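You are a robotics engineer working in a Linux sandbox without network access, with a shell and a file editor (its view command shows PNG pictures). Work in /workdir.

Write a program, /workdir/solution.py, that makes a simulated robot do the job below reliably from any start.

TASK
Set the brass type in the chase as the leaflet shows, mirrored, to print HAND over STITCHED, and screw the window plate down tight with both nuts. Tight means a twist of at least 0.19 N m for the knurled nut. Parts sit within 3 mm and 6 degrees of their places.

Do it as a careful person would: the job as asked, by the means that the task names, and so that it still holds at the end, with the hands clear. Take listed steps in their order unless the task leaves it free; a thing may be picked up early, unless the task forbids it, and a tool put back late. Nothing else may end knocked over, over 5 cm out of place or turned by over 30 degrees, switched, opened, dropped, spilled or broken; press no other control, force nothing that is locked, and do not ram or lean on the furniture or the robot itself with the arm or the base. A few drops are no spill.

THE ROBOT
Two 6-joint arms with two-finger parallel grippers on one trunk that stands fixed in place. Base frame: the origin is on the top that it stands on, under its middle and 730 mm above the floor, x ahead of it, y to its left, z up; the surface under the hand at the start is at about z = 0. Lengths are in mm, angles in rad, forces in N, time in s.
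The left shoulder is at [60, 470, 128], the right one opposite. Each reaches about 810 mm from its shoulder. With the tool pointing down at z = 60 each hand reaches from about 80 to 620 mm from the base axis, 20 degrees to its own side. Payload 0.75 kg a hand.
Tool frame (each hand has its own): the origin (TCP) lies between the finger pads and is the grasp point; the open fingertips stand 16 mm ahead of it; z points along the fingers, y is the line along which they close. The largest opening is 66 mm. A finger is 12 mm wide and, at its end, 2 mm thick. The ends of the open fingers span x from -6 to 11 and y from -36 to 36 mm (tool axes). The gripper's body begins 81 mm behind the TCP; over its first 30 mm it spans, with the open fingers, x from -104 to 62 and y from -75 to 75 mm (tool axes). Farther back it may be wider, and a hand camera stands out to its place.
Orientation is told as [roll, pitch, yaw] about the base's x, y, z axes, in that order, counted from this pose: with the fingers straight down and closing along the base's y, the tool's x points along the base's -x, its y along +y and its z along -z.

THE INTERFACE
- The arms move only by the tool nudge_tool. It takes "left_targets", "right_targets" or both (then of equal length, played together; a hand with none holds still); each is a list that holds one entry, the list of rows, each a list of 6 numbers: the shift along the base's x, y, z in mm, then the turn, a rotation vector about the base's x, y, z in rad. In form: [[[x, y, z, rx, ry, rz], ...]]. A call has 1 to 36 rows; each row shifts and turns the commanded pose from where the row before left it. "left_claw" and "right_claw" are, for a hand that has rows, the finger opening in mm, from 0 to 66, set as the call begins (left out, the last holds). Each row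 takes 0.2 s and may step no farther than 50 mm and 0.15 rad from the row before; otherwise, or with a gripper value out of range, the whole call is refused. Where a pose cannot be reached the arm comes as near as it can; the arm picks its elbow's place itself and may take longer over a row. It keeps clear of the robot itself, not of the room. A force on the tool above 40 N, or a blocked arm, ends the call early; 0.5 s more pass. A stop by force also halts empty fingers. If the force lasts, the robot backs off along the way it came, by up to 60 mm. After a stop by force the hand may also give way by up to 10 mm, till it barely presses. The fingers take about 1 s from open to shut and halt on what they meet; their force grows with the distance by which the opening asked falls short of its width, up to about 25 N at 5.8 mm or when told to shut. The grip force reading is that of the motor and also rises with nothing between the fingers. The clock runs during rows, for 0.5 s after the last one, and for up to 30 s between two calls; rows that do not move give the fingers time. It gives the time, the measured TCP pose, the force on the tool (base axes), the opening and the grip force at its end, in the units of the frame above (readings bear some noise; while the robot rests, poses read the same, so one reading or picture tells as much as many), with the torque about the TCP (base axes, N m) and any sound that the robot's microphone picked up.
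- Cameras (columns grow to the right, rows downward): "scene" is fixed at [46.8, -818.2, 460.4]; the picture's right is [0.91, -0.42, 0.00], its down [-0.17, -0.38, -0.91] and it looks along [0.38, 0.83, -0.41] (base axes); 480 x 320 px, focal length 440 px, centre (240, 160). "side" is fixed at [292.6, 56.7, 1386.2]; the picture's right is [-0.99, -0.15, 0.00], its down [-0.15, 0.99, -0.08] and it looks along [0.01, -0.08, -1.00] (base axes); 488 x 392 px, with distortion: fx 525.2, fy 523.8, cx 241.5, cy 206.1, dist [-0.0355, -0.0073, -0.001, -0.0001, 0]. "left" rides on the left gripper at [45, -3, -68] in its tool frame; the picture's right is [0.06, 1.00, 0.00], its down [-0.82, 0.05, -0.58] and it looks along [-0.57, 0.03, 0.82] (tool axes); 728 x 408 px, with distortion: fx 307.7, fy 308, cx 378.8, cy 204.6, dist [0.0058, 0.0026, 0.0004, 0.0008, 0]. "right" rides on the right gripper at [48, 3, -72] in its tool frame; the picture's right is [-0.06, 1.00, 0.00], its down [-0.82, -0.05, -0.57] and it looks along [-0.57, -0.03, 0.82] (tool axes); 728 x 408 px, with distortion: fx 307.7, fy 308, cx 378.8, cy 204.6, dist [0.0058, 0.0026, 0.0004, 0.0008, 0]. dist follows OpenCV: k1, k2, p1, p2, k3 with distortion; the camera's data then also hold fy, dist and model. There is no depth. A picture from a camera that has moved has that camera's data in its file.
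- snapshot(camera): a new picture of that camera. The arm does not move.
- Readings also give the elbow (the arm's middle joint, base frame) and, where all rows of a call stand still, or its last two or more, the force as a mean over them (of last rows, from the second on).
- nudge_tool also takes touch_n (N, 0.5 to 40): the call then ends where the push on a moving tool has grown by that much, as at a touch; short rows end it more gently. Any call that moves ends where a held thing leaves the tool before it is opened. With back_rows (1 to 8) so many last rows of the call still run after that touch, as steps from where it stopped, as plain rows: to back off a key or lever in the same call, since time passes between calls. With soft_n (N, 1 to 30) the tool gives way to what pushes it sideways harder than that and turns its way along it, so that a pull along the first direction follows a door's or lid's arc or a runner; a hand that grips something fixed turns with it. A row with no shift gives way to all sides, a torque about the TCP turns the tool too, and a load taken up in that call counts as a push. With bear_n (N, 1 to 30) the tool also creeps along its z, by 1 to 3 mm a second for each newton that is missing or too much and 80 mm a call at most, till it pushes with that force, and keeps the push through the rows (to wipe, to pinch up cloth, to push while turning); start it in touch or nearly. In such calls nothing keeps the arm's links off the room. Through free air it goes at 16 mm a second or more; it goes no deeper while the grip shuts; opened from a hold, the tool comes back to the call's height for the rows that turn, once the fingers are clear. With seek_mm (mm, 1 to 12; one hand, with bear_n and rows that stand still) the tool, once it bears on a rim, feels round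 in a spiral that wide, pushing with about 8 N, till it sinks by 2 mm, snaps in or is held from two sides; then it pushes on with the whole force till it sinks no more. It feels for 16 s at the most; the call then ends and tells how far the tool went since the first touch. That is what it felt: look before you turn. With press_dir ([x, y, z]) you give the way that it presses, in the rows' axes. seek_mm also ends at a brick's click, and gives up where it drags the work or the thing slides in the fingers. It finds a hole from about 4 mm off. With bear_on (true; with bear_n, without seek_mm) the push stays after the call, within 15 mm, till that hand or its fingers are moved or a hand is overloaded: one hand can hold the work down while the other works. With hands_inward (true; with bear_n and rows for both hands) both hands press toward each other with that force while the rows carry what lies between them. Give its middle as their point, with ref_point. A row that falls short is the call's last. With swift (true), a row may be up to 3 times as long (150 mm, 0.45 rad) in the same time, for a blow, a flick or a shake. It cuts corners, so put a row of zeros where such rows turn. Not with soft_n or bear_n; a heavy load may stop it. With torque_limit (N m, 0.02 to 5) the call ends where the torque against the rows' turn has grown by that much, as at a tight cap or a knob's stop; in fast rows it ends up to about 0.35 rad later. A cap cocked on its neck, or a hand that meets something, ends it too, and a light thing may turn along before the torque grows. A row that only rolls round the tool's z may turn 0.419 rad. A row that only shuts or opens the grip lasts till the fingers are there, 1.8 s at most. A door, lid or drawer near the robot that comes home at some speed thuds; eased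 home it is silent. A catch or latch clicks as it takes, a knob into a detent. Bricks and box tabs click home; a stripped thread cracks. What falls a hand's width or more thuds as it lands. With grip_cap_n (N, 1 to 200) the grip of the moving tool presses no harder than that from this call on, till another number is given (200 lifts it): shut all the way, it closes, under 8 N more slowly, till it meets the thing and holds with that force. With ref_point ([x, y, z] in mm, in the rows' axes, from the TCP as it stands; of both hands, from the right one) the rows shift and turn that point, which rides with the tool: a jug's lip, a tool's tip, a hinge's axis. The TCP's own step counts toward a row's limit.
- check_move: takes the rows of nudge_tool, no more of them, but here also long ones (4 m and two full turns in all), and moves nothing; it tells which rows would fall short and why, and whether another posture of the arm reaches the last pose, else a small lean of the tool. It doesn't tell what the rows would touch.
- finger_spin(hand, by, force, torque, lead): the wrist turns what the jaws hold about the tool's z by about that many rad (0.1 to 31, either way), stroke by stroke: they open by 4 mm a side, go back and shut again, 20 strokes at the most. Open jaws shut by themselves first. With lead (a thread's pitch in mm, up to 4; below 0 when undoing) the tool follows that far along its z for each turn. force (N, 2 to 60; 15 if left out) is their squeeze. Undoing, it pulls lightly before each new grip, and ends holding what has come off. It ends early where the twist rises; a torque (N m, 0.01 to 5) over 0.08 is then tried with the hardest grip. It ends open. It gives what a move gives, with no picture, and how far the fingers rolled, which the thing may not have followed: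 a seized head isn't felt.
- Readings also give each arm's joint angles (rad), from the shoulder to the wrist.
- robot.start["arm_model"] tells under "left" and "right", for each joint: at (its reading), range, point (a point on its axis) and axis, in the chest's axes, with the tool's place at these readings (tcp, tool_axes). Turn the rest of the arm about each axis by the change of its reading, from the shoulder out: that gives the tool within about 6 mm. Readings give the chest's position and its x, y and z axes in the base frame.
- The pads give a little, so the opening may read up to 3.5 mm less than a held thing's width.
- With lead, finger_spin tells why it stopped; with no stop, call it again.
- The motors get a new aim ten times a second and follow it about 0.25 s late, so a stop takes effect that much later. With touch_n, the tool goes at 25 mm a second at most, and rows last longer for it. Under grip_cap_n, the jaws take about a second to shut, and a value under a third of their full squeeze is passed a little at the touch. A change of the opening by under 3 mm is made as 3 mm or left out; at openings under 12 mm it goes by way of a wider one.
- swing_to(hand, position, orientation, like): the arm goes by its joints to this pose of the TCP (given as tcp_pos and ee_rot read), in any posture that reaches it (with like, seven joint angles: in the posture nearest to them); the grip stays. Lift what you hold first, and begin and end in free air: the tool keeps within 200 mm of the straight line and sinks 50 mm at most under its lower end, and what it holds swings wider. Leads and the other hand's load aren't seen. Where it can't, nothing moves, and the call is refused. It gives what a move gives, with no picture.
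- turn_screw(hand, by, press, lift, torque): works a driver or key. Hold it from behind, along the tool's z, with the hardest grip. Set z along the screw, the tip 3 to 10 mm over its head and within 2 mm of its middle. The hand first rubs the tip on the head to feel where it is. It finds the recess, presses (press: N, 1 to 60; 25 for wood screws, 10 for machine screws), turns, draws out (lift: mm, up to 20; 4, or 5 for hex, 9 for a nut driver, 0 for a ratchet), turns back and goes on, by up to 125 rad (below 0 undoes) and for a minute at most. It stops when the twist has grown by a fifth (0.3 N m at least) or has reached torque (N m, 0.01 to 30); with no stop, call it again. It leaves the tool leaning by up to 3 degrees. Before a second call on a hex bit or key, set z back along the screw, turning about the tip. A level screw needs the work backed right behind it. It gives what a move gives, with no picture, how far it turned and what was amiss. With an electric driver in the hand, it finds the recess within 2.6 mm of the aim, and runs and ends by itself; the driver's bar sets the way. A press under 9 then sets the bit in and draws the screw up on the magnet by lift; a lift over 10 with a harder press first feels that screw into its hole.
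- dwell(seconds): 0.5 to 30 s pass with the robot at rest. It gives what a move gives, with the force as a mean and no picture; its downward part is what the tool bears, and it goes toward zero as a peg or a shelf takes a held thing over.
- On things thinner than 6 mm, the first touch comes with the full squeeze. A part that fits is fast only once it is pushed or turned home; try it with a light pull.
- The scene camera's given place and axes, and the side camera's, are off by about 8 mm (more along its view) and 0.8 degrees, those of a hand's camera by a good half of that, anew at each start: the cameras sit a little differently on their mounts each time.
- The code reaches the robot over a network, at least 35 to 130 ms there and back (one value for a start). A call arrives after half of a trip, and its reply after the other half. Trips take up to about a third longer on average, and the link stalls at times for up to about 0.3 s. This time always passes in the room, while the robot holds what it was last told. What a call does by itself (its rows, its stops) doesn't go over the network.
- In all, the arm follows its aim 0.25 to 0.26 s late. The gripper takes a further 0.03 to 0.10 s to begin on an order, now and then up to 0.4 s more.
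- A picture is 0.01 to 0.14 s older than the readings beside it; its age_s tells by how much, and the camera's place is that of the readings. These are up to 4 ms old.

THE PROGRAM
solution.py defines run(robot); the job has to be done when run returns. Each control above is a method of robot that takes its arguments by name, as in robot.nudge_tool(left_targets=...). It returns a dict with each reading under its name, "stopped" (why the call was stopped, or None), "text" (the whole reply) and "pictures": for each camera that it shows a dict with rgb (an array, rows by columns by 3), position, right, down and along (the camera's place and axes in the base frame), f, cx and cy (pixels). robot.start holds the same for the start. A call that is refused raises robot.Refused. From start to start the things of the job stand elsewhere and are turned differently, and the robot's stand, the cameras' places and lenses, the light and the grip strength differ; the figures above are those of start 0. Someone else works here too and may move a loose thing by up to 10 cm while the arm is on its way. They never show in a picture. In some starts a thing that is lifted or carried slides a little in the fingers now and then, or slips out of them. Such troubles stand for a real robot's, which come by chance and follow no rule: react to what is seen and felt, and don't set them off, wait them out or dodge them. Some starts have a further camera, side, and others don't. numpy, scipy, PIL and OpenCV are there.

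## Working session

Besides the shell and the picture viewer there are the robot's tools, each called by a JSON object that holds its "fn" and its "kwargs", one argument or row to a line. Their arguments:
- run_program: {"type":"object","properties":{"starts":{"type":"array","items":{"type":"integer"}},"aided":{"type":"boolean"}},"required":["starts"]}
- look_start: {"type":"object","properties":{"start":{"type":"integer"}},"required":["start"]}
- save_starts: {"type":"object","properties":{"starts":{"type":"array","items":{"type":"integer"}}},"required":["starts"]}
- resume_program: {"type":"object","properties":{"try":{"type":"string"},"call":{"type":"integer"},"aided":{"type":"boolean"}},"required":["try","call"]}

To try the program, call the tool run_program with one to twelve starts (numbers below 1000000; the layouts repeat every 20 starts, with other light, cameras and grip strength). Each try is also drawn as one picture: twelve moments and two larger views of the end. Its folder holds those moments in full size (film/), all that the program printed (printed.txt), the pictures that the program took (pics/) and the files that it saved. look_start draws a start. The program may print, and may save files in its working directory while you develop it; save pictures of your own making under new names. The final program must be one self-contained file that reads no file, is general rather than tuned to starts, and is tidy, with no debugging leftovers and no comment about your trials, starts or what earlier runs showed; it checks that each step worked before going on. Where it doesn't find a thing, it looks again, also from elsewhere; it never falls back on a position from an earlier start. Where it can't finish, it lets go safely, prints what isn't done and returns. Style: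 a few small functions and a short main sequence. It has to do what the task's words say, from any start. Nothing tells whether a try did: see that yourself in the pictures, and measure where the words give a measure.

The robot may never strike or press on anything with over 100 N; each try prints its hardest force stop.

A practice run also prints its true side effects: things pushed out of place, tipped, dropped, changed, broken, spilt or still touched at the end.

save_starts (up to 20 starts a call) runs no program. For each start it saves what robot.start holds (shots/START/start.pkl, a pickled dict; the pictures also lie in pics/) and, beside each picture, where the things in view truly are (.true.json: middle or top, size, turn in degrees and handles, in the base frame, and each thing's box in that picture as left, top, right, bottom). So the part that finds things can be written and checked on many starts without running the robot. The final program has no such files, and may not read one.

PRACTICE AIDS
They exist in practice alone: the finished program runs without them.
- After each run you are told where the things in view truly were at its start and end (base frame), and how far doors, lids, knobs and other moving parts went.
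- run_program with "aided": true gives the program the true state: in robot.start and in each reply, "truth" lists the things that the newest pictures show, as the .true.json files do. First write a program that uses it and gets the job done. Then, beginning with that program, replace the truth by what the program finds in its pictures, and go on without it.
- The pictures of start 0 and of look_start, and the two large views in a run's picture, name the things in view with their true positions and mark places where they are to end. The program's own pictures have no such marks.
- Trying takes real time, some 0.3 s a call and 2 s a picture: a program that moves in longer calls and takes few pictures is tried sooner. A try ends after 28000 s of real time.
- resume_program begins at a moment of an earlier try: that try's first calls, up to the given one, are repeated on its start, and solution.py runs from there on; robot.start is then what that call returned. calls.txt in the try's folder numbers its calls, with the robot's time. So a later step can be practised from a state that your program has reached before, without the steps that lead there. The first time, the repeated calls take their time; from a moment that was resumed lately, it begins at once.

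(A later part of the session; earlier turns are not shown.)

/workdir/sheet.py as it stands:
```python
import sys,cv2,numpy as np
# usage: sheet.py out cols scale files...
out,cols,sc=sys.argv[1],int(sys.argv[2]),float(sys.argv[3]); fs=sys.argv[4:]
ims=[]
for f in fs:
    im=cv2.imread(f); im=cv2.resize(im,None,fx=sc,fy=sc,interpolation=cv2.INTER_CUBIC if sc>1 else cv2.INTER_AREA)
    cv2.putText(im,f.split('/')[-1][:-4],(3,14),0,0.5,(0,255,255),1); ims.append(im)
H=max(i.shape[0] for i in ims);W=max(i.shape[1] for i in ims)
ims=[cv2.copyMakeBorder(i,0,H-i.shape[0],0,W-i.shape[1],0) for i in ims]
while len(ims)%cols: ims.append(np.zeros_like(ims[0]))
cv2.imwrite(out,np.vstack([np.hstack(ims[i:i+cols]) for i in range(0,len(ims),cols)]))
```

View /workdir/view/a.png

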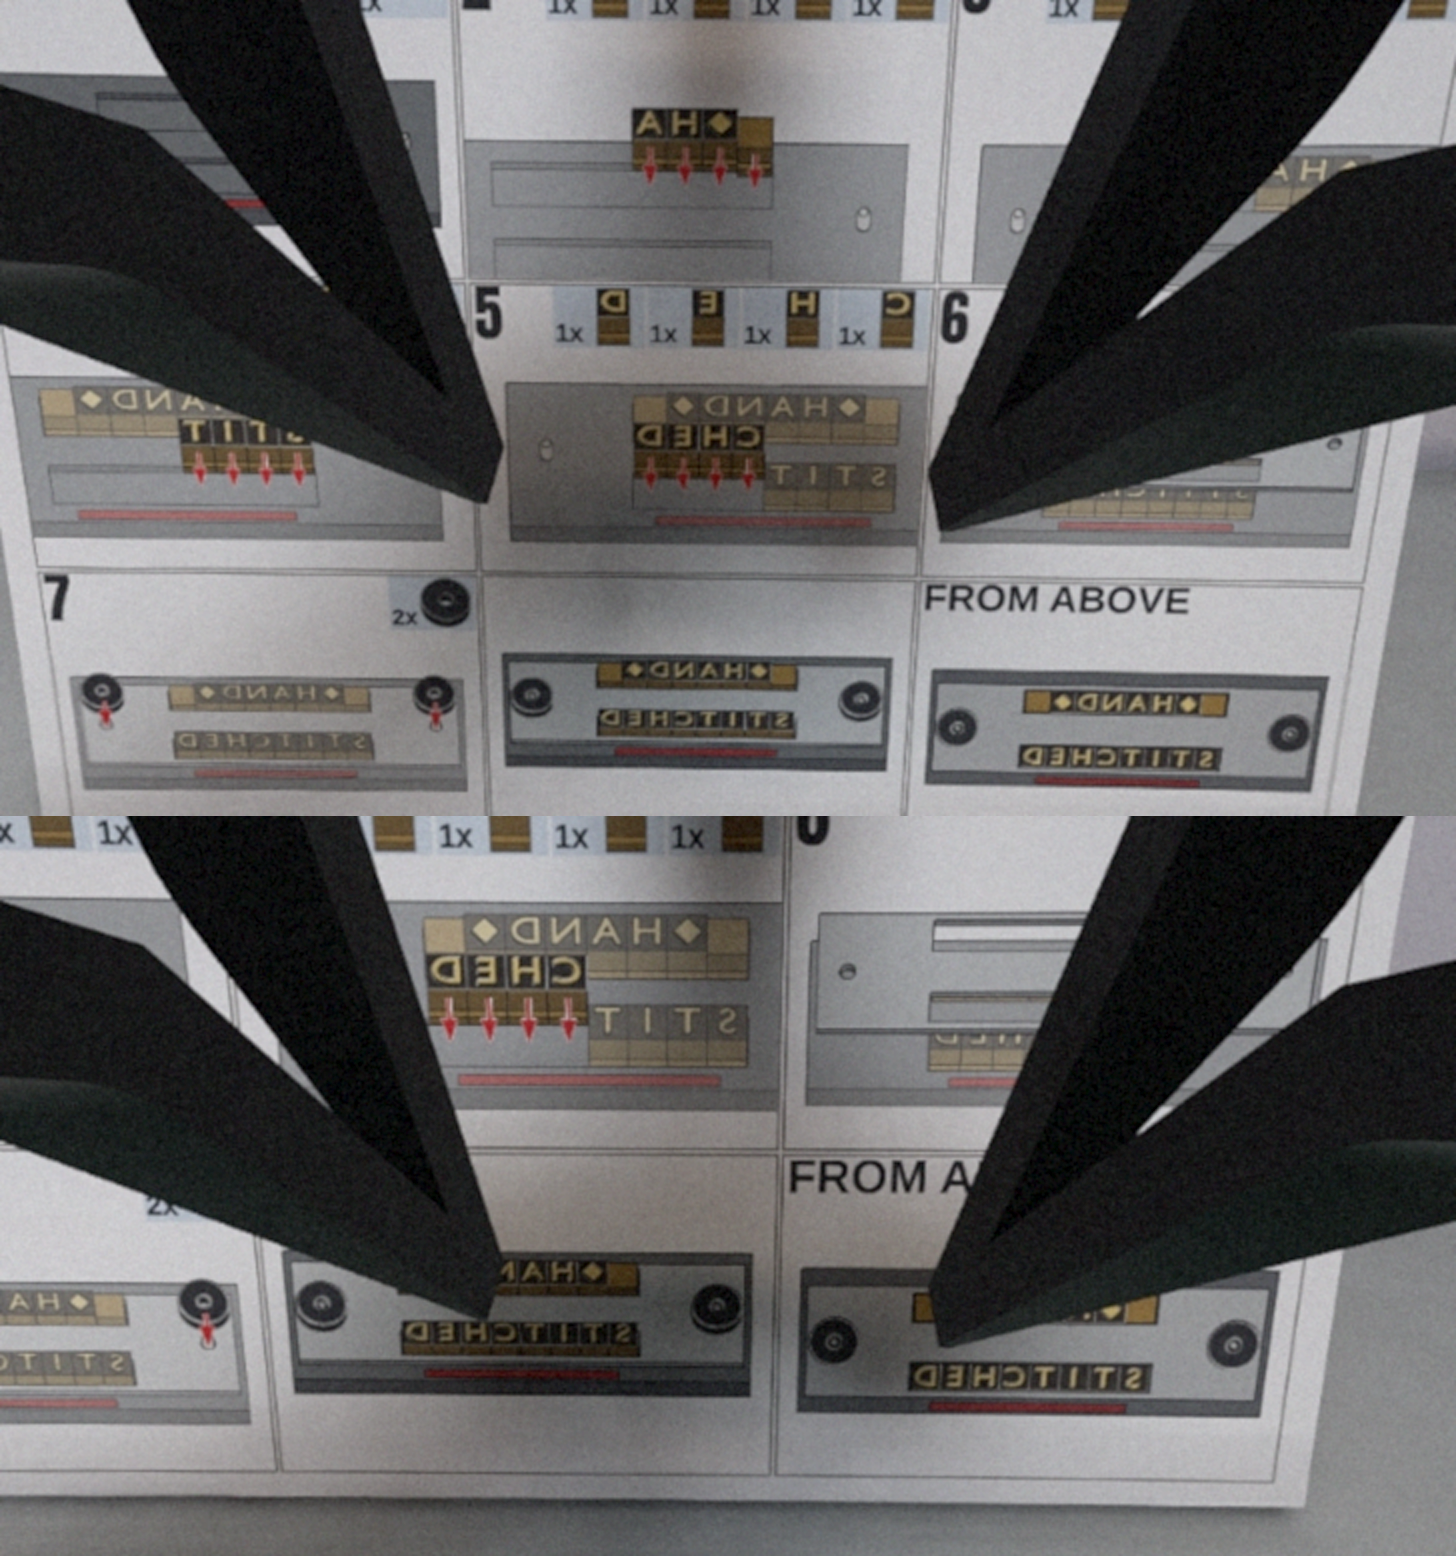

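```bash
cd /workdir
cat > kin.py <<'E'
import numpy as np
from scipy.spatial.transform import Rotation as Rot
R0=np.diag([-1.,1,-1])
def rpy(r,p,y): return Rot.from_euler('xyz',[r,p,y]).as_matrix()@R0
def T(R=np.eye(3),p=(0,0,0)):
    M=np.eye(4); M[:3,:3]=R; M[:3,3]=p; return M
def rv(v): return Rot.from_rotvec(v).as_matrix()
def log(R): return Rot.from_matrix(R).as_rotvec()
IDX=[0,1,3,4,5,6]
class Kin:
    def __init__(s,start,h):
        m=start['arm_model'][h]; c=np.array(start['chest position'])
        s.at=np.array(m['at'])[IDX]; s.pt=np.array(m['point'])[IDX]+c
        s.ax=np.array(m['axis'])[IDX]; s.ax/=np.linalg.norm(s.ax,axis=1)[:,None]
        s.rng=np.array(m['range'])[IDX]
        s.M=T(Rot.from_matrix(np.array(m['tool_axes']).T).as_matrix(),np.array(m['tcp'])+c)
    def fk(s,q,jac=False):
        A=np.eye(4); P=[];W=[]
        for a,p,d in zip(s.ax,s.pt,q-s.at):
            W.append(A[:3,:3]@a); P.append(A[:3,:3]@p+A[:3,3])
            R=rv(a*d); A=A@T(R,p-R@p)
        X=A@s.M
        if not jac: return X
        W=np.array(W);P=np.array(P)
        return X,np.vstack([np.cross(W,X[:3,3]-P).T,W.T])
    def ik(s,X,q):
        q=np.array(q,float); w=np.array([1,1,1,200,200,200.])
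        for i in range(60):
            Y,J=s.fk(q,True); e=np.r_[X[:3,3]-Y[:3,3],log(X[:3,:3]@Y[:3,:3].T)]*w
            if np.linalg.norm(e)<1e-4: break
            J=J*w[:,None]; d=np.linalg.solve(J.T@J+np.eye(6)*1,J.T@e); q+=d*min(1,0.3/np.abs(d).max())
        return q,np.linalg.norm(e)
def pose(r,h): return T(rpy(*r[h+'_ee_rot']),r[h+'_tcp_pos'])
def joints(r,h): return np.array(r[h+'_joint angles'])[IDX]
E
python3 - <<'E'
import pickle,numpy as np
from kin import *
np.set_printoptions(precision=3,suppress=True,linewidth=170)
st=pickle.load(open('shots/1/start.pkl','rb')); k=Kin(st,'left')
for i in range(1,10):
    r=pickle.load(open(f'runs/004_start1/snap_00{i}.pkl','rb')); c=r['pictures']['left']; r=r['readings']
    X=k.fk(joints(r,'left')); Y=pose(r,'left')
    C=T(np.array([c['right'],c['down'],c['along']]).T,c['position']); E=np.linalg.inv(Y)@C
    print(X[:3,3]-Y[:3,3],np.degrees(log(X[:3,:3]@Y[:3,:3].T)),E[:3,3],log(E[:3,:3]))
for s in range(0,20,3):
    st=pickle.load(open(f'shots/{s}/start.pkl','rb'))
    for h in('left','right'):
        c=st['pictures'][h];Y=pose(st,h);C=T(np.array([c['right'],c['down'],c['along']]).T,c['position']); E=np.linalg.inv(Y)@C
        k=Kin(st,h)
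        print(s,h,E[:3,3],log(E[:3,:3]),np.linalg.norm(np.diff(np.vstack([k.pt,k.M[:3,3]]),axis=0),axis=1))
E
```

```text
[ 0.706 -0.099  0.289] [-0.13  -0.121  0.022] [ 47.469  -2.857 -71.706] [-0.491 -0.464  1.46 ]
[ 0.029 -0.015  0.396] [-0.042 -0.094 -0.099] [ 48.106  -2.683 -71.072] [-0.489 -0.461  1.461]
[0.431 0.36  0.573] [-0.078 -0.063 -0.003] [ 47.561  -2.731 -72.935] [-0.49  -0.465  1.458]
[ 0.378 -0.076  0.492] [-0.084  0.015 -0.02 ] [ 47.542  -2.66  -71.917] [-0.49  -0.461  1.461]
[-0.198 -0.466 -0.289] [-0.006  0.039 -0.018] [ 47.863  -2.674 -71.84 ] [-0.49  -0.458  1.46 ]
[-0.009 -0.184  0.079] [ 0.014 -0.049 -0.024] [ 48.086  -3.257 -71.615] [-0.491 -0.462  1.459]
[ 0.016 -0.534  0.447] [-0.072 -0.036 -0.129] [ 48.086  -1.934 -71.753] [-0.489 -0.46   1.461]
[ 0.157  0.039 -0.607] [0.03  0.039 0.128] [ 48.235  -2.837 -71.725] [-0.488 -0.459  1.459]
[ 0.542 -0.086  0.062] [ 0.041 -0.026  0.107] [ 48.104  -2.618 -71.738] [-0.49  -0.459  1.458]
0 left [ 45.274  -1.954 -67.619] [-0.492 -0.462  1.459] [ 48.    305.891 199.99   99.995 104.712  95.011]
0 right [ 47.997   2.836 -71.781] [-0.471 -0.497  1.574] [ 48.    305.855 200.051  99.944 104.705  95.004]
3 left [ 48.176  -2.81  -71.852] [-0.49  -0.462  1.459] [ 48.    305.832 200.045  99.983 104.81   95.009]
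3 right [ 48.048   2.433 -71.574] [-0.469 -0.497  1.574] [ 48.    305.853 200.065  99.939 104.704  95.002]
6 left [ 47.941  -2.976 -71.905] [-0.492 -0.461  1.459] [ 48.    305.845 200.052  99.987 104.81   95.009]
6 right [ 48.395   2.596 -71.383] [-0.47  -0.498  1.575] [ 48.    305.851 200.11   99.939 104.805  95.003]
9 left [ 47.202  -2.584 -71.601] [-0.491 -0.462  1.46 ] [ 48.    305.883 200.015 100.048 104.811  95.009]
9 right [ 47.139   3.049 -71.609] [-0.47  -0.5    1.575] [ 48.    305.884 199.946  99.978 104.808  95.007]
12 left [ 47.687  -3.098 -71.733] [-0.49  -0.461  1.46 ] [ 48.    305.854 199.981 100.029 104.704  95.004]
12 right [ 47.49    2.671 -71.7  ] [-0.467 -0.497  1.576] [ 48.    305.85  200.034  99.966 104.709  95.008]
15 left [ 46.682  -2.555 -70.45 ] [-0.489 -0.46   1.459] [ 48.    305.889 200.03   99.947 104.709  95.007]
15 right [ 47.496   3.248 -71.801] [-0.469 -0.495  1.574] [ 48.    305.929 199.969 100.001 104.807  95.006]
18 left [ 47.604  -2.253 -71.892] [-0.488 -0.46   1.459] [ 48.    305.852 200.001 100.027 104.709  95.006]
18 right [ 48.048   3.382 -71.808] [-0.467 -0.497  1.572] [ 48.    305.913 199.987 100.01  104.811  95.01 ]
```

```bash
cd /workdir; cat > base1.py <<'E'
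import pickle, time
class Bot:
    def __init__(s,robot):
        s.r=robot; s.last=robot.start; s.L=[]; s.k={h:Kin(robot.start,h) for h in('left','right')}
        s.cmd={h:pose(robot.start,h) for h in('left','right')}
        s.rec('start',robot.start)
    def rec(s,kind,o,**k):
        s.L.append(dict(kind=kind,cmd={h:c.copy() for h,c in s.cmd.items()},o=o,**k))
    def save(s): pickle.dump(s.L,open('log.pkl','wb'))
    def swing(s,h,p,e):
        s.last=s.r.swing_to(hand=h,position=list(map(float,p)),orientation=list(map(float,e))); s.cmd[h]=T(rpy(*e),p); s.rec('swing',s.last,h=h)
    def path(s,h,Xs,step=45,astep=0.14,**k):
        rows=[];A=s.cmd[h]
        for X in Xs:
            d=X[:3,3]-A[:3,3]; w=log(X[:3,:3]@A[:3,:3].T)
            n=int(max(1,np.ceil(np.linalg.norm(d)/step),np.ceil(np.linalg.norm(w)/astep)))
            rows+=[list(map(float,np.r_[d,w]/n))]*n; A=X
        s.last=s.r.nudge_tool(**{h+'_targets':[rows]},**k); s.cmd[h]=A.copy(); s.rec('move',s.last,h=h,k=k)
        ex=[l for l in s.last['text'].split('\n') if ':' not in l or not l.startswith(('left_','right_','chest','time','left joints','right joints'))]
        if ex or s.last['stopped']: print(len(s.L)-1,s.last['stopped'],ex)
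    def go(s,h,p,e,**k): s.path(h,[T(rpy(*e),p)],**k)
    def snap(s,c,tag=''):
        o=s.r.snapshot(camera=c); s.rec('snap',o,h=c,rd=s.last,tag=tag)
E
cat kin.py base1.py > solution.py; cat >> solution.py <<'E'
def run(robot):
    b=Bot(robot); P=np.pi
    b.swing('right',[300,-350,200],[0,0,0]); print(b.last['text'])
    b.swing('left',[300,60,120],[0,0,-P/2])
    k=b.k['left']; q,e=k.ik(b.cmd['left'],joints(b.last,'left'))
    for i,d in enumerate([1]*12+[-1]*24+[1]*12):
        q=q+d*0.004*np.array([1,1,-1,2,2,2]); b.path('left',[k.fk(q)])
        if i%4==3: b.snap('left','ramp')
    b.last=robot.dwell(seconds=3); b.rec('dwell',b.last,h='left')
    for p,e in [([300,100,90],[0,0,-P/2]),([300,40,70],[0,0,-P/2]),([300,0,80],[0.3,0,-P/2]),([260,50,110],[0,0,-P/4]),([250,30,110],[0,0,0]),([270,30,110],[0,0.4,0]),
                ([300,0,110],[0,0,P/4]),([300,-20,110],[0,0,P/2]),([300,-20,70],[-0.3,0,P/2]),([300,20,60],[-0.5,0,P/2]),
                ([340,-20,60],[0,0,0]),([350,-20,70],[0,0.35,0]),([230,200,70],[0,0,0]),([250,200,70],[0,0.4,0]),([260,200,70],[0,0.6,0]),
                ([170,50,70],[0,0,0]),([200,50,70],[0,0.5,0]),([200,160,50],[0,0,-P/2]),([200,190,50],[-0.5,0,-P/2]),([80,200,60],[0,0,0]),([100,200,60],[0,0.4,0])]:
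        b.go('left',p,e); b.snap('left','view')
    b.go('left',[300,60,120],[0,0,0])
    for op in (66,50,35,20,10,0):
        b.path('left',[b.cmd['left']]*4,left_claw=op); b.snap('left','op%d'%op)
    b.save()
E
```

```text
(no output)
```

{"fn": "run_program", "kwargs": {
  "starts": [1],
  "aided": true
}}

```text
start 1: the program ran to its end; ended at 92 s after 118 calls; force stops 0; side effects: none; picture: runs/005_start1/film.png
truly, at the start (base frame, mm): type chase middle [300.0, -4.0, 29.0], turned -90.0 degrees; letter a block middle [414.0, 265.0, 27.0], turned 107.0 degrees; letter c block middle [242.0, 284.0, 27.0], turned -156.0 degrees; letter d block middle [374.0, -6.0, 27.0], turned 148.0 degrees; letter d block middle [258.0, 191.0, 27.0], turned 98.0 degrees; letter e block middle [413.0, 301.0, 27.0], turned 127.0 degrees; letter h block middle [294.0, 218.0, 27.0], turned 82.0 degrees; letter h block middle [376.0, -46.0, 27.0], turned -68.0 degrees; letter i block middle [294.0, 151.0, 27.0], turned 131.0 degrees; letter n block middle [422.0, -223.0, 27.0], turned -173.0 degrees; letter s block middle [428.0, -170.0, 27.0], turned -23.0 degrees; letter t block middle [293.0, -275.0, 27.0], turned -15.0 degrees; letter t block middle [365.0, -310.0, 27.0], turned -113.0 degrees; blank spacing block middle [350.0, -214.0, 25.0], turned 33.0 degrees; blank spacing block middle [372.0, -168.0, 25.0], turned 114.0 degrees; lozenge block middle [378.0, -269.0, 27.0], turned 139.0 degrees
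truly, at the end (base frame, mm): type chase middle [266.0, 163.0, 29.0], turned -80.0 degrees; letter a block middle [414.0, 265.0, 27.0], turned 107.0 degrees; letter c block middle [240.0, 303.0, 27.0], turned -170.0 degrees; letter d block middle [374.0, -6.0, 27.0], turned 148.0 degrees; letter d block middle [227.0, 283.0, 27.0], turned 100.0 degrees; letter e block middle [413.0, 301.0, 27.0], turned 127.0 degrees; letter h block middle [305.0, 228.0, 27.0], turned 45.0 degrees; letter h block middle [376.0, -46.0, 27.0], turned -68.0 degrees; letter i block middle [247.0, 286.0, 27.0], turned 100.0 degrees; letter n block middle [422.0, -223.0, 27.0], turned -173.0 degrees; letter s block middle [428.0, -170.0, 27.0], turned -23.0 degrees; letter t block middle [293.0, -275.0, 27.0], turned -15.0 degrees; letter t block middle [365.0, -310.0, 27.0], turned -113.0 degrees; blank spacing block middle [350.0, -214.0, 25.0], turned 33.0 degrees; blank spacing block middle [372.0, -168.0, 25.0], turned 114.0 degrees; lozenge block middle [378.0, -269.0, 27.0], turned 139.0 degrees
time: 1.4
left_tcp_pos: [342.0, 94.4, 227.5]
left_ee_rot: [0.01, 0.005, -0.002]
left_wrist_force: [2.7, -2.9, 1.9]
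left_moment: [0.14, 0.07, 0.03]
left_opening: 66.0
left_finger_force: 0.0
left_joint angles: [0.929, 0.417, 0.0, 0.99, -0.002, 1.747, 0.927]
left_elbow: [165.1, 329.0, 378.1]
right_tcp_pos: [301.2, -348.3, 194.1]
right_ee_rot: [-0.011, 0.024, 0.002]
right_wrist_force: [4.3, 2.2, 1.9]
right_moment: [-0.04, 0.14, -0.01]
right_opening: 66.0
right_finger_force: 0.0
right_joint angles: [0.464, -0.267, 0.0, 1.97, 0.002, 1.466, 0.461]
right_elbow: [41.0, -480.1, 432.9]
chest position: [0.0, -0.1, 127.9]
chest axes: [[1.0, 0.0, 0.0], [0.0, 1.0, 0.0], [0.0, 0.0, 1.0]]
82 None ['left hand out of reach, approached as far as the arm can: row 2 (row 2: joint 6 at its end (1 is at the shoulder); short by 3.0 mm and 0.017 rad)']
86 None ['left hand out of reach, approached as far as the arm can: row 3 (row 3: the arm is stretched; short by 5.0 mm and 0.105 rad)']
```

```bash
cd /workdir; python3 - <<'E'
import pickle,numpy as np
from kin import *
np.set_printoptions(precision=1,suppress=True,linewidth=190)
L=pickle.load(open('runs/005_start1/log.pkl','rb')); st=L[0]['o']; k=Kin(st,'left'); q=joints(st,'left')
for i,l in enumerate(L):
    if l['kind'] in('move','swing','dwell') and l['h']=='left':
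        o=l['o']; qc,e=k.ik(l['cmd']['left'],joints(o,'left')); X=pose(o,'left'); qm=joints(o,'left')
        _,J=k.fk(qm,True); tau=J.T@np.r_[np.array(o['left_wrist_force'])/1000,o['left_moment']]
        if i<66 and i%2: continue
        print(i,X[:3,3],X[:3,3]-l['cmd']['left'][:3,3],'qc-q mrad',(qc-qm)*1000,'tau*10',tau*10)
E
ls runs/005_start1/pics | wc -l; python3 sheet.py view/a.png 3 0.85 $(ls runs/005_start1/pics/*left.png | sed -n '14,25p')
```

```text
2 [301.   61.4 118.3] [ 1.   1.4 -1.7] qc-q mrad [ 3.3 -3.9  1.   1.7 -2.8 -6.4] tau*10 [-0.2 -8.8 -8.  -0.2 -1.2  0.4]
4 [293.9  59.9 114.3] [ 0.5  2.3 -4.3] qc-q mrad [ 2.3 -2.9 -9.   5.7  4.2  5.6] tau*10 [ 0.3  4.4 12.  -0.4  6.5 -0.1]
6 [286.4  58.9 111.4] [-0.3  3.7 -5.9] qc-q mrad [  1.3  -3.9 -13.    5.7   3.2  -1.4] tau*10 [-0.5  8.3 18.3 -1.   9.7 -0.3]
8 [283.5  57.4 110.5] [ 0.1  3.3 -6.2] qc-q mrad [  2.3  -6.9 -12.    4.7   4.2   5.6] tau*10 [ 4.9 -1.5 10.8  1.1  8.8 -0.6]
10 [277.   54.7 110. ] [ 0.3  2.8 -5.5] qc-q mrad [  3.3  -1.9 -15.    3.7   7.2   0.6] tau*10 [-2.5  6.8 17.6 -2.2  9.8 -0.3]
14 [267.9  51.5 108.7] [ 1.4  2.8 -5.2] qc-q mrad [  4.3  -1.9 -13.    2.7   9.2   8.6] tau*10 [-2.1 -0.6  5.4 -1.7  4.3 -0.4]
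16 [260.8  50.1 106.9] [ 1.   3.5 -6. ] qc-q mrad [  3.3  -2.9 -14.    4.7   5.2   7.6] tau*10 [-2.5  5.  18.3 -2.3 11.2 -0.2]
18 [261.4  50.5 107.2] [-1.7  2.9 -6.2] qc-q mrad [-0.7 -8.9 -8.   0.7 -3.8 -0.4] tau*10 [ 2.6  6.5 12.8  0.5  7.1  0.2]
20 [267.4  51.6 106.7] [-2.5  1.9 -7.7] qc-q mrad [ -2.7 -16.9   0.   -0.3 -11.8  -2.4] tau*10 [ 1.   2.6  7.7  0.4  5.8 -0. ]
24 [277.9  53.1 104. ] [ -2.1   0.1 -12.1] qc-q mrad [ -0.7 -28.9   3.   -4.3  -7.8  -0.4] tau*10 [ 0.5 -1.5 -8.   0.8 -4.9  0.2]
26 [285.   55.9 101.2] [ -1.7   0.7 -16.1] qc-q mrad [ -1.7 -36.9   2.   -1.3  -7.8  -2.4] tau*10 [ -0.1  -1.2 -10.8   0.6  -7.4   0.1]
28 [289.   56.9 100.5] [ -1.    0.5 -17.4] qc-q mrad [ -0.7 -38.9   4.   -2.3  -6.8   1.6] tau*10 [ -2.3  -3.6 -12.7  -0.9  -7.8  -0.2]
30 [295.2  59.1  99.3] [ -1.5   0.3 -20. ] qc-q mrad [ -1.7 -46.9   7.   -2.3  -8.8  -2.4] tau*10 [ -3.5  -0.7 -14.9  -1.1 -10.6   0.2]
34 [305.2  63.  100.3] [ -1.4   0.5 -21.2] qc-q mrad [ -1.7 -44.9   2.   -0.3  -3.8  -5.4] tau*10 [ -0.8  -4.2 -18.1  -0.  -11.4   0.9]
36 [311.6  65.1 102.3] [ -1.5   0.  -20.8] qc-q mrad [ -0.7 -45.9   5.   -2.3  -6.8  -0.4] tau*10 [  5.8   2.6 -12.    2.7 -10.    0.5]
38 [314.4  65.6 103.6] [ -2.   -0.8 -20.3] qc-q mrad [ -4.7 -46.9   5.   -0.3  -6.8  -1.4] tau*10 [  2.5  -5.3 -22.6   1.2 -14.4   0.2]
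40 [320.7  68.5 103.7] [ -2.1  -0.5 -21.9] qc-q mrad [ -4.7 -49.9   6.   -2.3  -8.8  -3.4] tau*10 [ -0.7  -1.2 -17.8  -0.6 -12.5   0. ]
44 [330.9  72.7 106.7] [ -1.5  -0.4 -21.6] qc-q mrad [ -2.7 -45.9   2.   -1.3  -2.8  -4.4] tau*10 [  1.3   0.3 -17.2   0.2 -12.7   0.2]
46 [336.5  75.8 107.7] [ -2.3  -0.2 -22.4] qc-q mrad [ -1.7 -46.9   2.   -7.3  -4.8   0.6] tau*10 [ 1.3  2.2 -6.5  0.7 -6.5  0.1]
48 [336.3  75.7 107.9] [  0.7   1.2 -21.3] qc-q mrad [  2.3 -42.9  -2.   -1.3   3.2   1.6] tau*10 [ 1.3  5.  -9.   0.2 -9.7 -0.1]
50 [328.9  74.3 108.1] [ -0.4   2.6 -19.2] qc-q mrad [  1.3 -34.9 -10.    0.7   5.2   3.6] tau*10 [-0.8  6.5  5.1 -0.2  0.4  0.2]
54 [319.8  70.1 111.6] [  0.2   2.4 -13.1] qc-q mrad [  1.3 -20.9 -10.    5.7   5.2   4.6] tau*10 [-0.8  8.8 14.3 -0.2  6.  -0.2]
56 [313.6  68.  114.4] [ 0.5  2.9 -8.7] qc-q mrad [  2.3 -12.9  -8.    5.7   1.2  -0.4] tau*10 [-3.9  5.5 14.9 -2.1  8.5 -0.4]
58 [311.3  66.6 114.3] [ 1.4  2.8 -8. ] qc-q mrad [  4.3  -8.9 -12.    3.7   8.2   0.6] tau*10 [-4.8 -3.1  1.2 -2.2  1.8 -0.3]
60 [304.4  65.6 114.1] [ 1.1  4.4 -6.6] qc-q mrad [  6.3  -4.9 -16.    1.7   4.2   6.6] tau*10 [-2.1  8.5 23.1 -1.4 13.1  0. ]
64 [298.2 101.3  72.3] [ -1.8   1.3 -17.7] qc-q mrad [ -1.6 -43.5   4.    1.6  -7.1  -4.1] tau*10 [ -0.3  -1.3 -18.2   0.  -11.8   0.3]
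66 [300.5  46.2  64.6] [ 0.5  6.2 -5.4] qc-q mrad [  5.8  -0.2 -20.6   1.7   4.2   5.2] tau*10 [ 1.6  6.7 19.4 -0.1 11.7 -0.3]
68 [298.    4.9  72.6] [-2.   4.9 -7.4] qc-q mrad [  4.3  -6.6 -10.9 -12.4  -5.9   4.8] tau*10 [-1.8  5.2 17.7  1.8 13.  -0.1]
70 [259.9  49.2  89.7] [ -0.1  -0.8 -20.3] qc-q mrad [ -2.7 -49.9  10.4   3.4  -3.1   7.9] tau*10 [  4.   -2.4 -20.1   1.4 -14.9  -0.1]
72 [249.2  34.3 104.2] [-0.8  4.3 -5.8] qc-q mrad [  1.9  -0.3 -21.   -1.2   7.3   7.9] tau*10 [-1.3  4.2 17.5 -0.9 11.  -0.3]
74 [268.1  33.  104.1] [-1.9  3.  -5.9] qc-q mrad [ -3.7   1.6 -21.7  11.2   9.1  -4.7] tau*10 [ 2.6  0.8 16.4 -1.6 13.8 -0.1]
76 [298.6   2.5 102.4] [-1.4  2.5 -7.6] qc-q mrad [  0.5  -6.1 -14.8  -4.1   4.3   4.9] tau*10 [-1.4  7.3 21.1 -0.4 15.2  0.1]
78 [300.2 -16.7 102.5] [ 0.2  3.3 -7.5] qc-q mrad [  3.3   0.1 -25.8   0.4  12.6   8.2] tau*10 [ 3.7 13.  24.1  1.2 16.8 -0.1]
80 [301.5 -16.7  51.5] [  1.5   3.3 -18.5] qc-q mrad [  7.  -33.6   1.3  -8.4   0.1   4.7] tau*10 [  2.1 -18.6 -28.5  -2.2 -15.4  -0.3]
82 [297.7  11.9  56.4] [-2.3 -8.1 -3.6] qc-q mrad [  0.6 -24.9  40.  -36.1  -8.8  26.2] tau*10 [  9.2 -31.4 -39.9  -3.6 -14.4   0.7]
84 [338.2 -18.7  52.8] [-1.8  1.3 -7.2] qc-q mrad [ -6.5 -31.   34.5  10.8 -34.5  -0.5] tau*10 [-3.2  7.2 20.3 -1.1 17.8  0.1]
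86 [344.  -19.2  58.7] [ -6.    0.8 -11.3] qc-q mrad [-54.    0.2   0.  137.3  61.8  -6.5] tau*10 [ 3.1 -1.7  3.5  0.1  7.8 -0. ]
88 [226.  198.4  57.2] [ -4.   -1.6 -12.8] qc-q mrad [-101.5   -5.6  -51.6  173.9   80.3 -196.9] tau*10 [  0.7   0.9 -30.9  -3.6 -20.3  -0.7]
90 [243.2 202.4  62.7] [-6.8  2.4 -7.3] qc-q mrad [-77.8  69.3 -90.3 106.1 135.7 -98.4] tau*10 [ 0.6  2.  13.8 -1.4  7.  -0. ]
92 [253.3 202.3  62.7] [-6.7  2.3 -7.3] qc-q mrad [-61.2  75.2 -87.7  86.  136.6 -61.2] tau*10 [ 0.4  5.8 17.4 -3.3  7.1  0.1]
94 [165.9  52.7  61.9] [-4.1  2.7 -8.1] qc-q mrad [ -76.6   -3.7  -31.7  164.9   23.4 -145.9] tau*10 [-0.9  0.1 12.6  1.3  8.2  0.1]
96 [194.5  52.4  60.2] [-5.5  2.4 -9.8] qc-q mrad [-68.   46.9 -67.7 134.7 109.3 -74.5] tau*10 [ 0.2  2.1 15.4 -2.2  9.4  0.4]
98 [189.  150.9  45.4] [-11.   -9.1  -4.6] qc-q mrad [  -8.3   61.  -111.3  -77.3  204.7   72.1] tau*10 [ 31.6 -32.5 -59.9  10.2 -22.9  -3.2]
100 [193.5 178.6  56.4] [ -6.5 -11.4   6.4] qc-q mrad [  19.    93.4 -111.2 -139.2  155.5  123. ] tau*10 [ 26.6 -56.3 -58.3  24.7  -3.   -5.1]
102 [ 75.1 203.3  52.9] [-4.9  3.3 -7.1] qc-q mrad [-130.5  -23.6  -13.3  186.1   -1.4 -235. ] tau*10 [-1.4  4.4 13.9  0.5  5.6 -0.3]
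104 [ 93.3 203.3  51.8] [-6.7  3.3 -8.2] qc-q mrad [-124.    39.1  -39.8  150.1   94.7 -184. ] tau*10 [ 1.1  5.7 19.3 -2.5  7.3 -0.3]
106 [293.7  63.5 110.1] [-6.3  3.5 -9.9] qc-q mrad [ -67.    40.9 -106.6  145.8  100.8  -98.1] tau*10 [-4.4  0.9 15.1 -0.9 10.4  0. ]
107 [295.3  62.4 110.4] [-4.7  2.4 -9.6] qc-q mrad [-66.   35.9 -98.6 148.8  99.8 -98.1] tau*10 [-0.9  4.  16.7  1.3 10.3  0.1]
109 [295.8  62.7 110.6] [-4.2  2.7 -9.4] qc-q mrad [-66.   35.9 -96.6 150.8  99.8 -98.1] tau*10 [-0.9  4.6 11.4  0.9  7.1 -0.1]
111 [295.5  62.3 110.5] [-4.5  2.3 -9.5] qc-q mrad [-66.   35.9 -96.6 148.8  99.8 -98.1] tau*10 [-2.9 -0.2  9.3 -0.5  7.4  0.2]
113 [296.1  62.5 110.4] [-3.9  2.5 -9.6] qc-q mrad [-66.   33.9 -96.6 150.8  99.8 -98.1] tau*10 [ 2.3 -4.3 -3.2  0.8  0.2 -0. ]
115 [295.9  62.4 110.1] [-4.1  2.4 -9.9] qc-q mrad [-66.   33.9 -96.6 148.8  99.8 -98.1] tau*10 [ 0.8 -2.5  0.  -0.1  1.7 -0.2]
117 [295.9  63.  110.1] [-4.1  3.  -9.9] qc-q mrad [-66.   33.9 -96.6 148.8  95.8 -98.1] tau*10 [-5.1  2.1  9.7 -1.8  6.6 -0.2]
86
```

View /workdir/view/a.png

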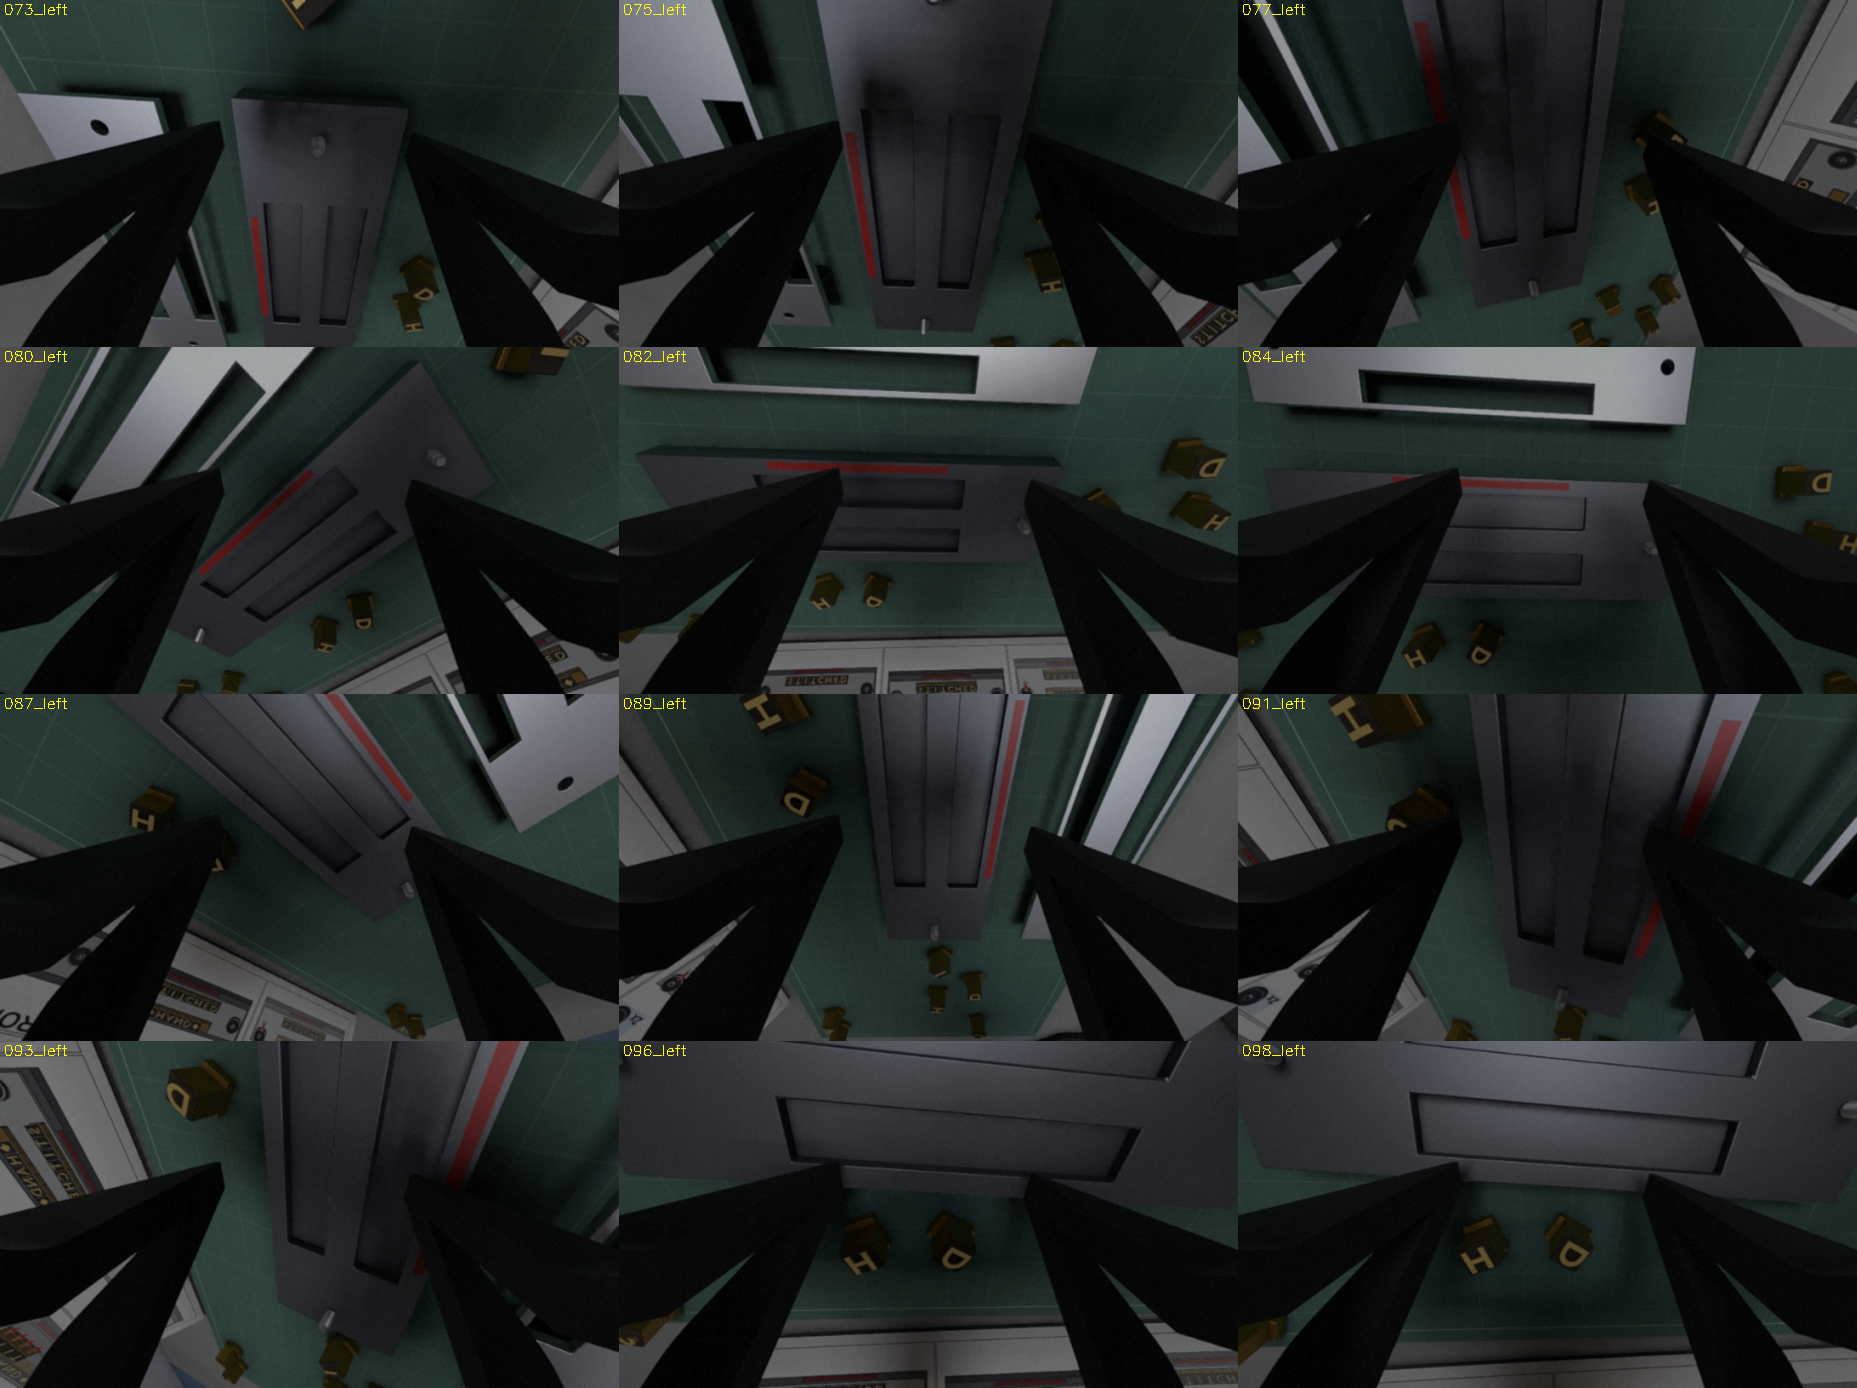

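```bash
cd /workdir; cat > crop.py <<'E'
import sys,cv2,numpy as np
# usage: crop.py out cols scale file:cx,cy,w,h ...
out,cols,sc=sys.argv[1],int(sys.argv[2]),float(sys.argv[3]); ims=[]
for a in sys.argv[4:]:
    f,b=a.split(':'); cx,cy,w,h=map(int,b.split(','))
    im=cv2.imread(f); im=cv2.copyMakeBorder(im,200,200,200,200,0)[cy-h//2+200:cy+h//2+200,cx-w//2+200:cx+w//2+200]
    im=cv2.resize(im,None,fx=sc,fy=sc,interpolation=cv2.INTER_CUBIC)
    im=np.clip(255*(im/170.)**0.65,0,255).astype(np.uint8)
    cv2.putText(im,f.split('/')[-1][:-4]+' '+b,(3,14),0,0.5,(0,255,255),1); ims.append(im)
H=max(i.shape[0] for i in ims);W=max(i.shape[1] for i in ims)
ims=[cv2.copyMakeBorder(i,0,H-i.shape[0],0,W-i.shape[1],0) for i in ims]
while len(ims)%cols: ims.append(np.zeros_like(ims[0]))
cv2.imwrite(out,np.vstack([np.hstack(ims[i:i+cols]) for i in range(0,len(ims),cols)]))
E
P=runs/005_start1/pics; python3 crop.py view/a.png 4 4 $P/091_left.png:170,45,120,100 $P/093_left.png:232,55,120,100 $P/096_left.png:290,240,120,100 $P/096_left.png:392,235,120,100 $P/098_left.png:290,240,120,100 $P/098_left.png:392,235,120,100 $P/082_left.png:672,135,120,100 $P/073_left.png:372,170,120,100; python3 sheet.py view/b.png 3 0.8 $(ls $P/*left.png | sed -n '26,34p;37p;38p;40p')
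```

```text
(no output)
```

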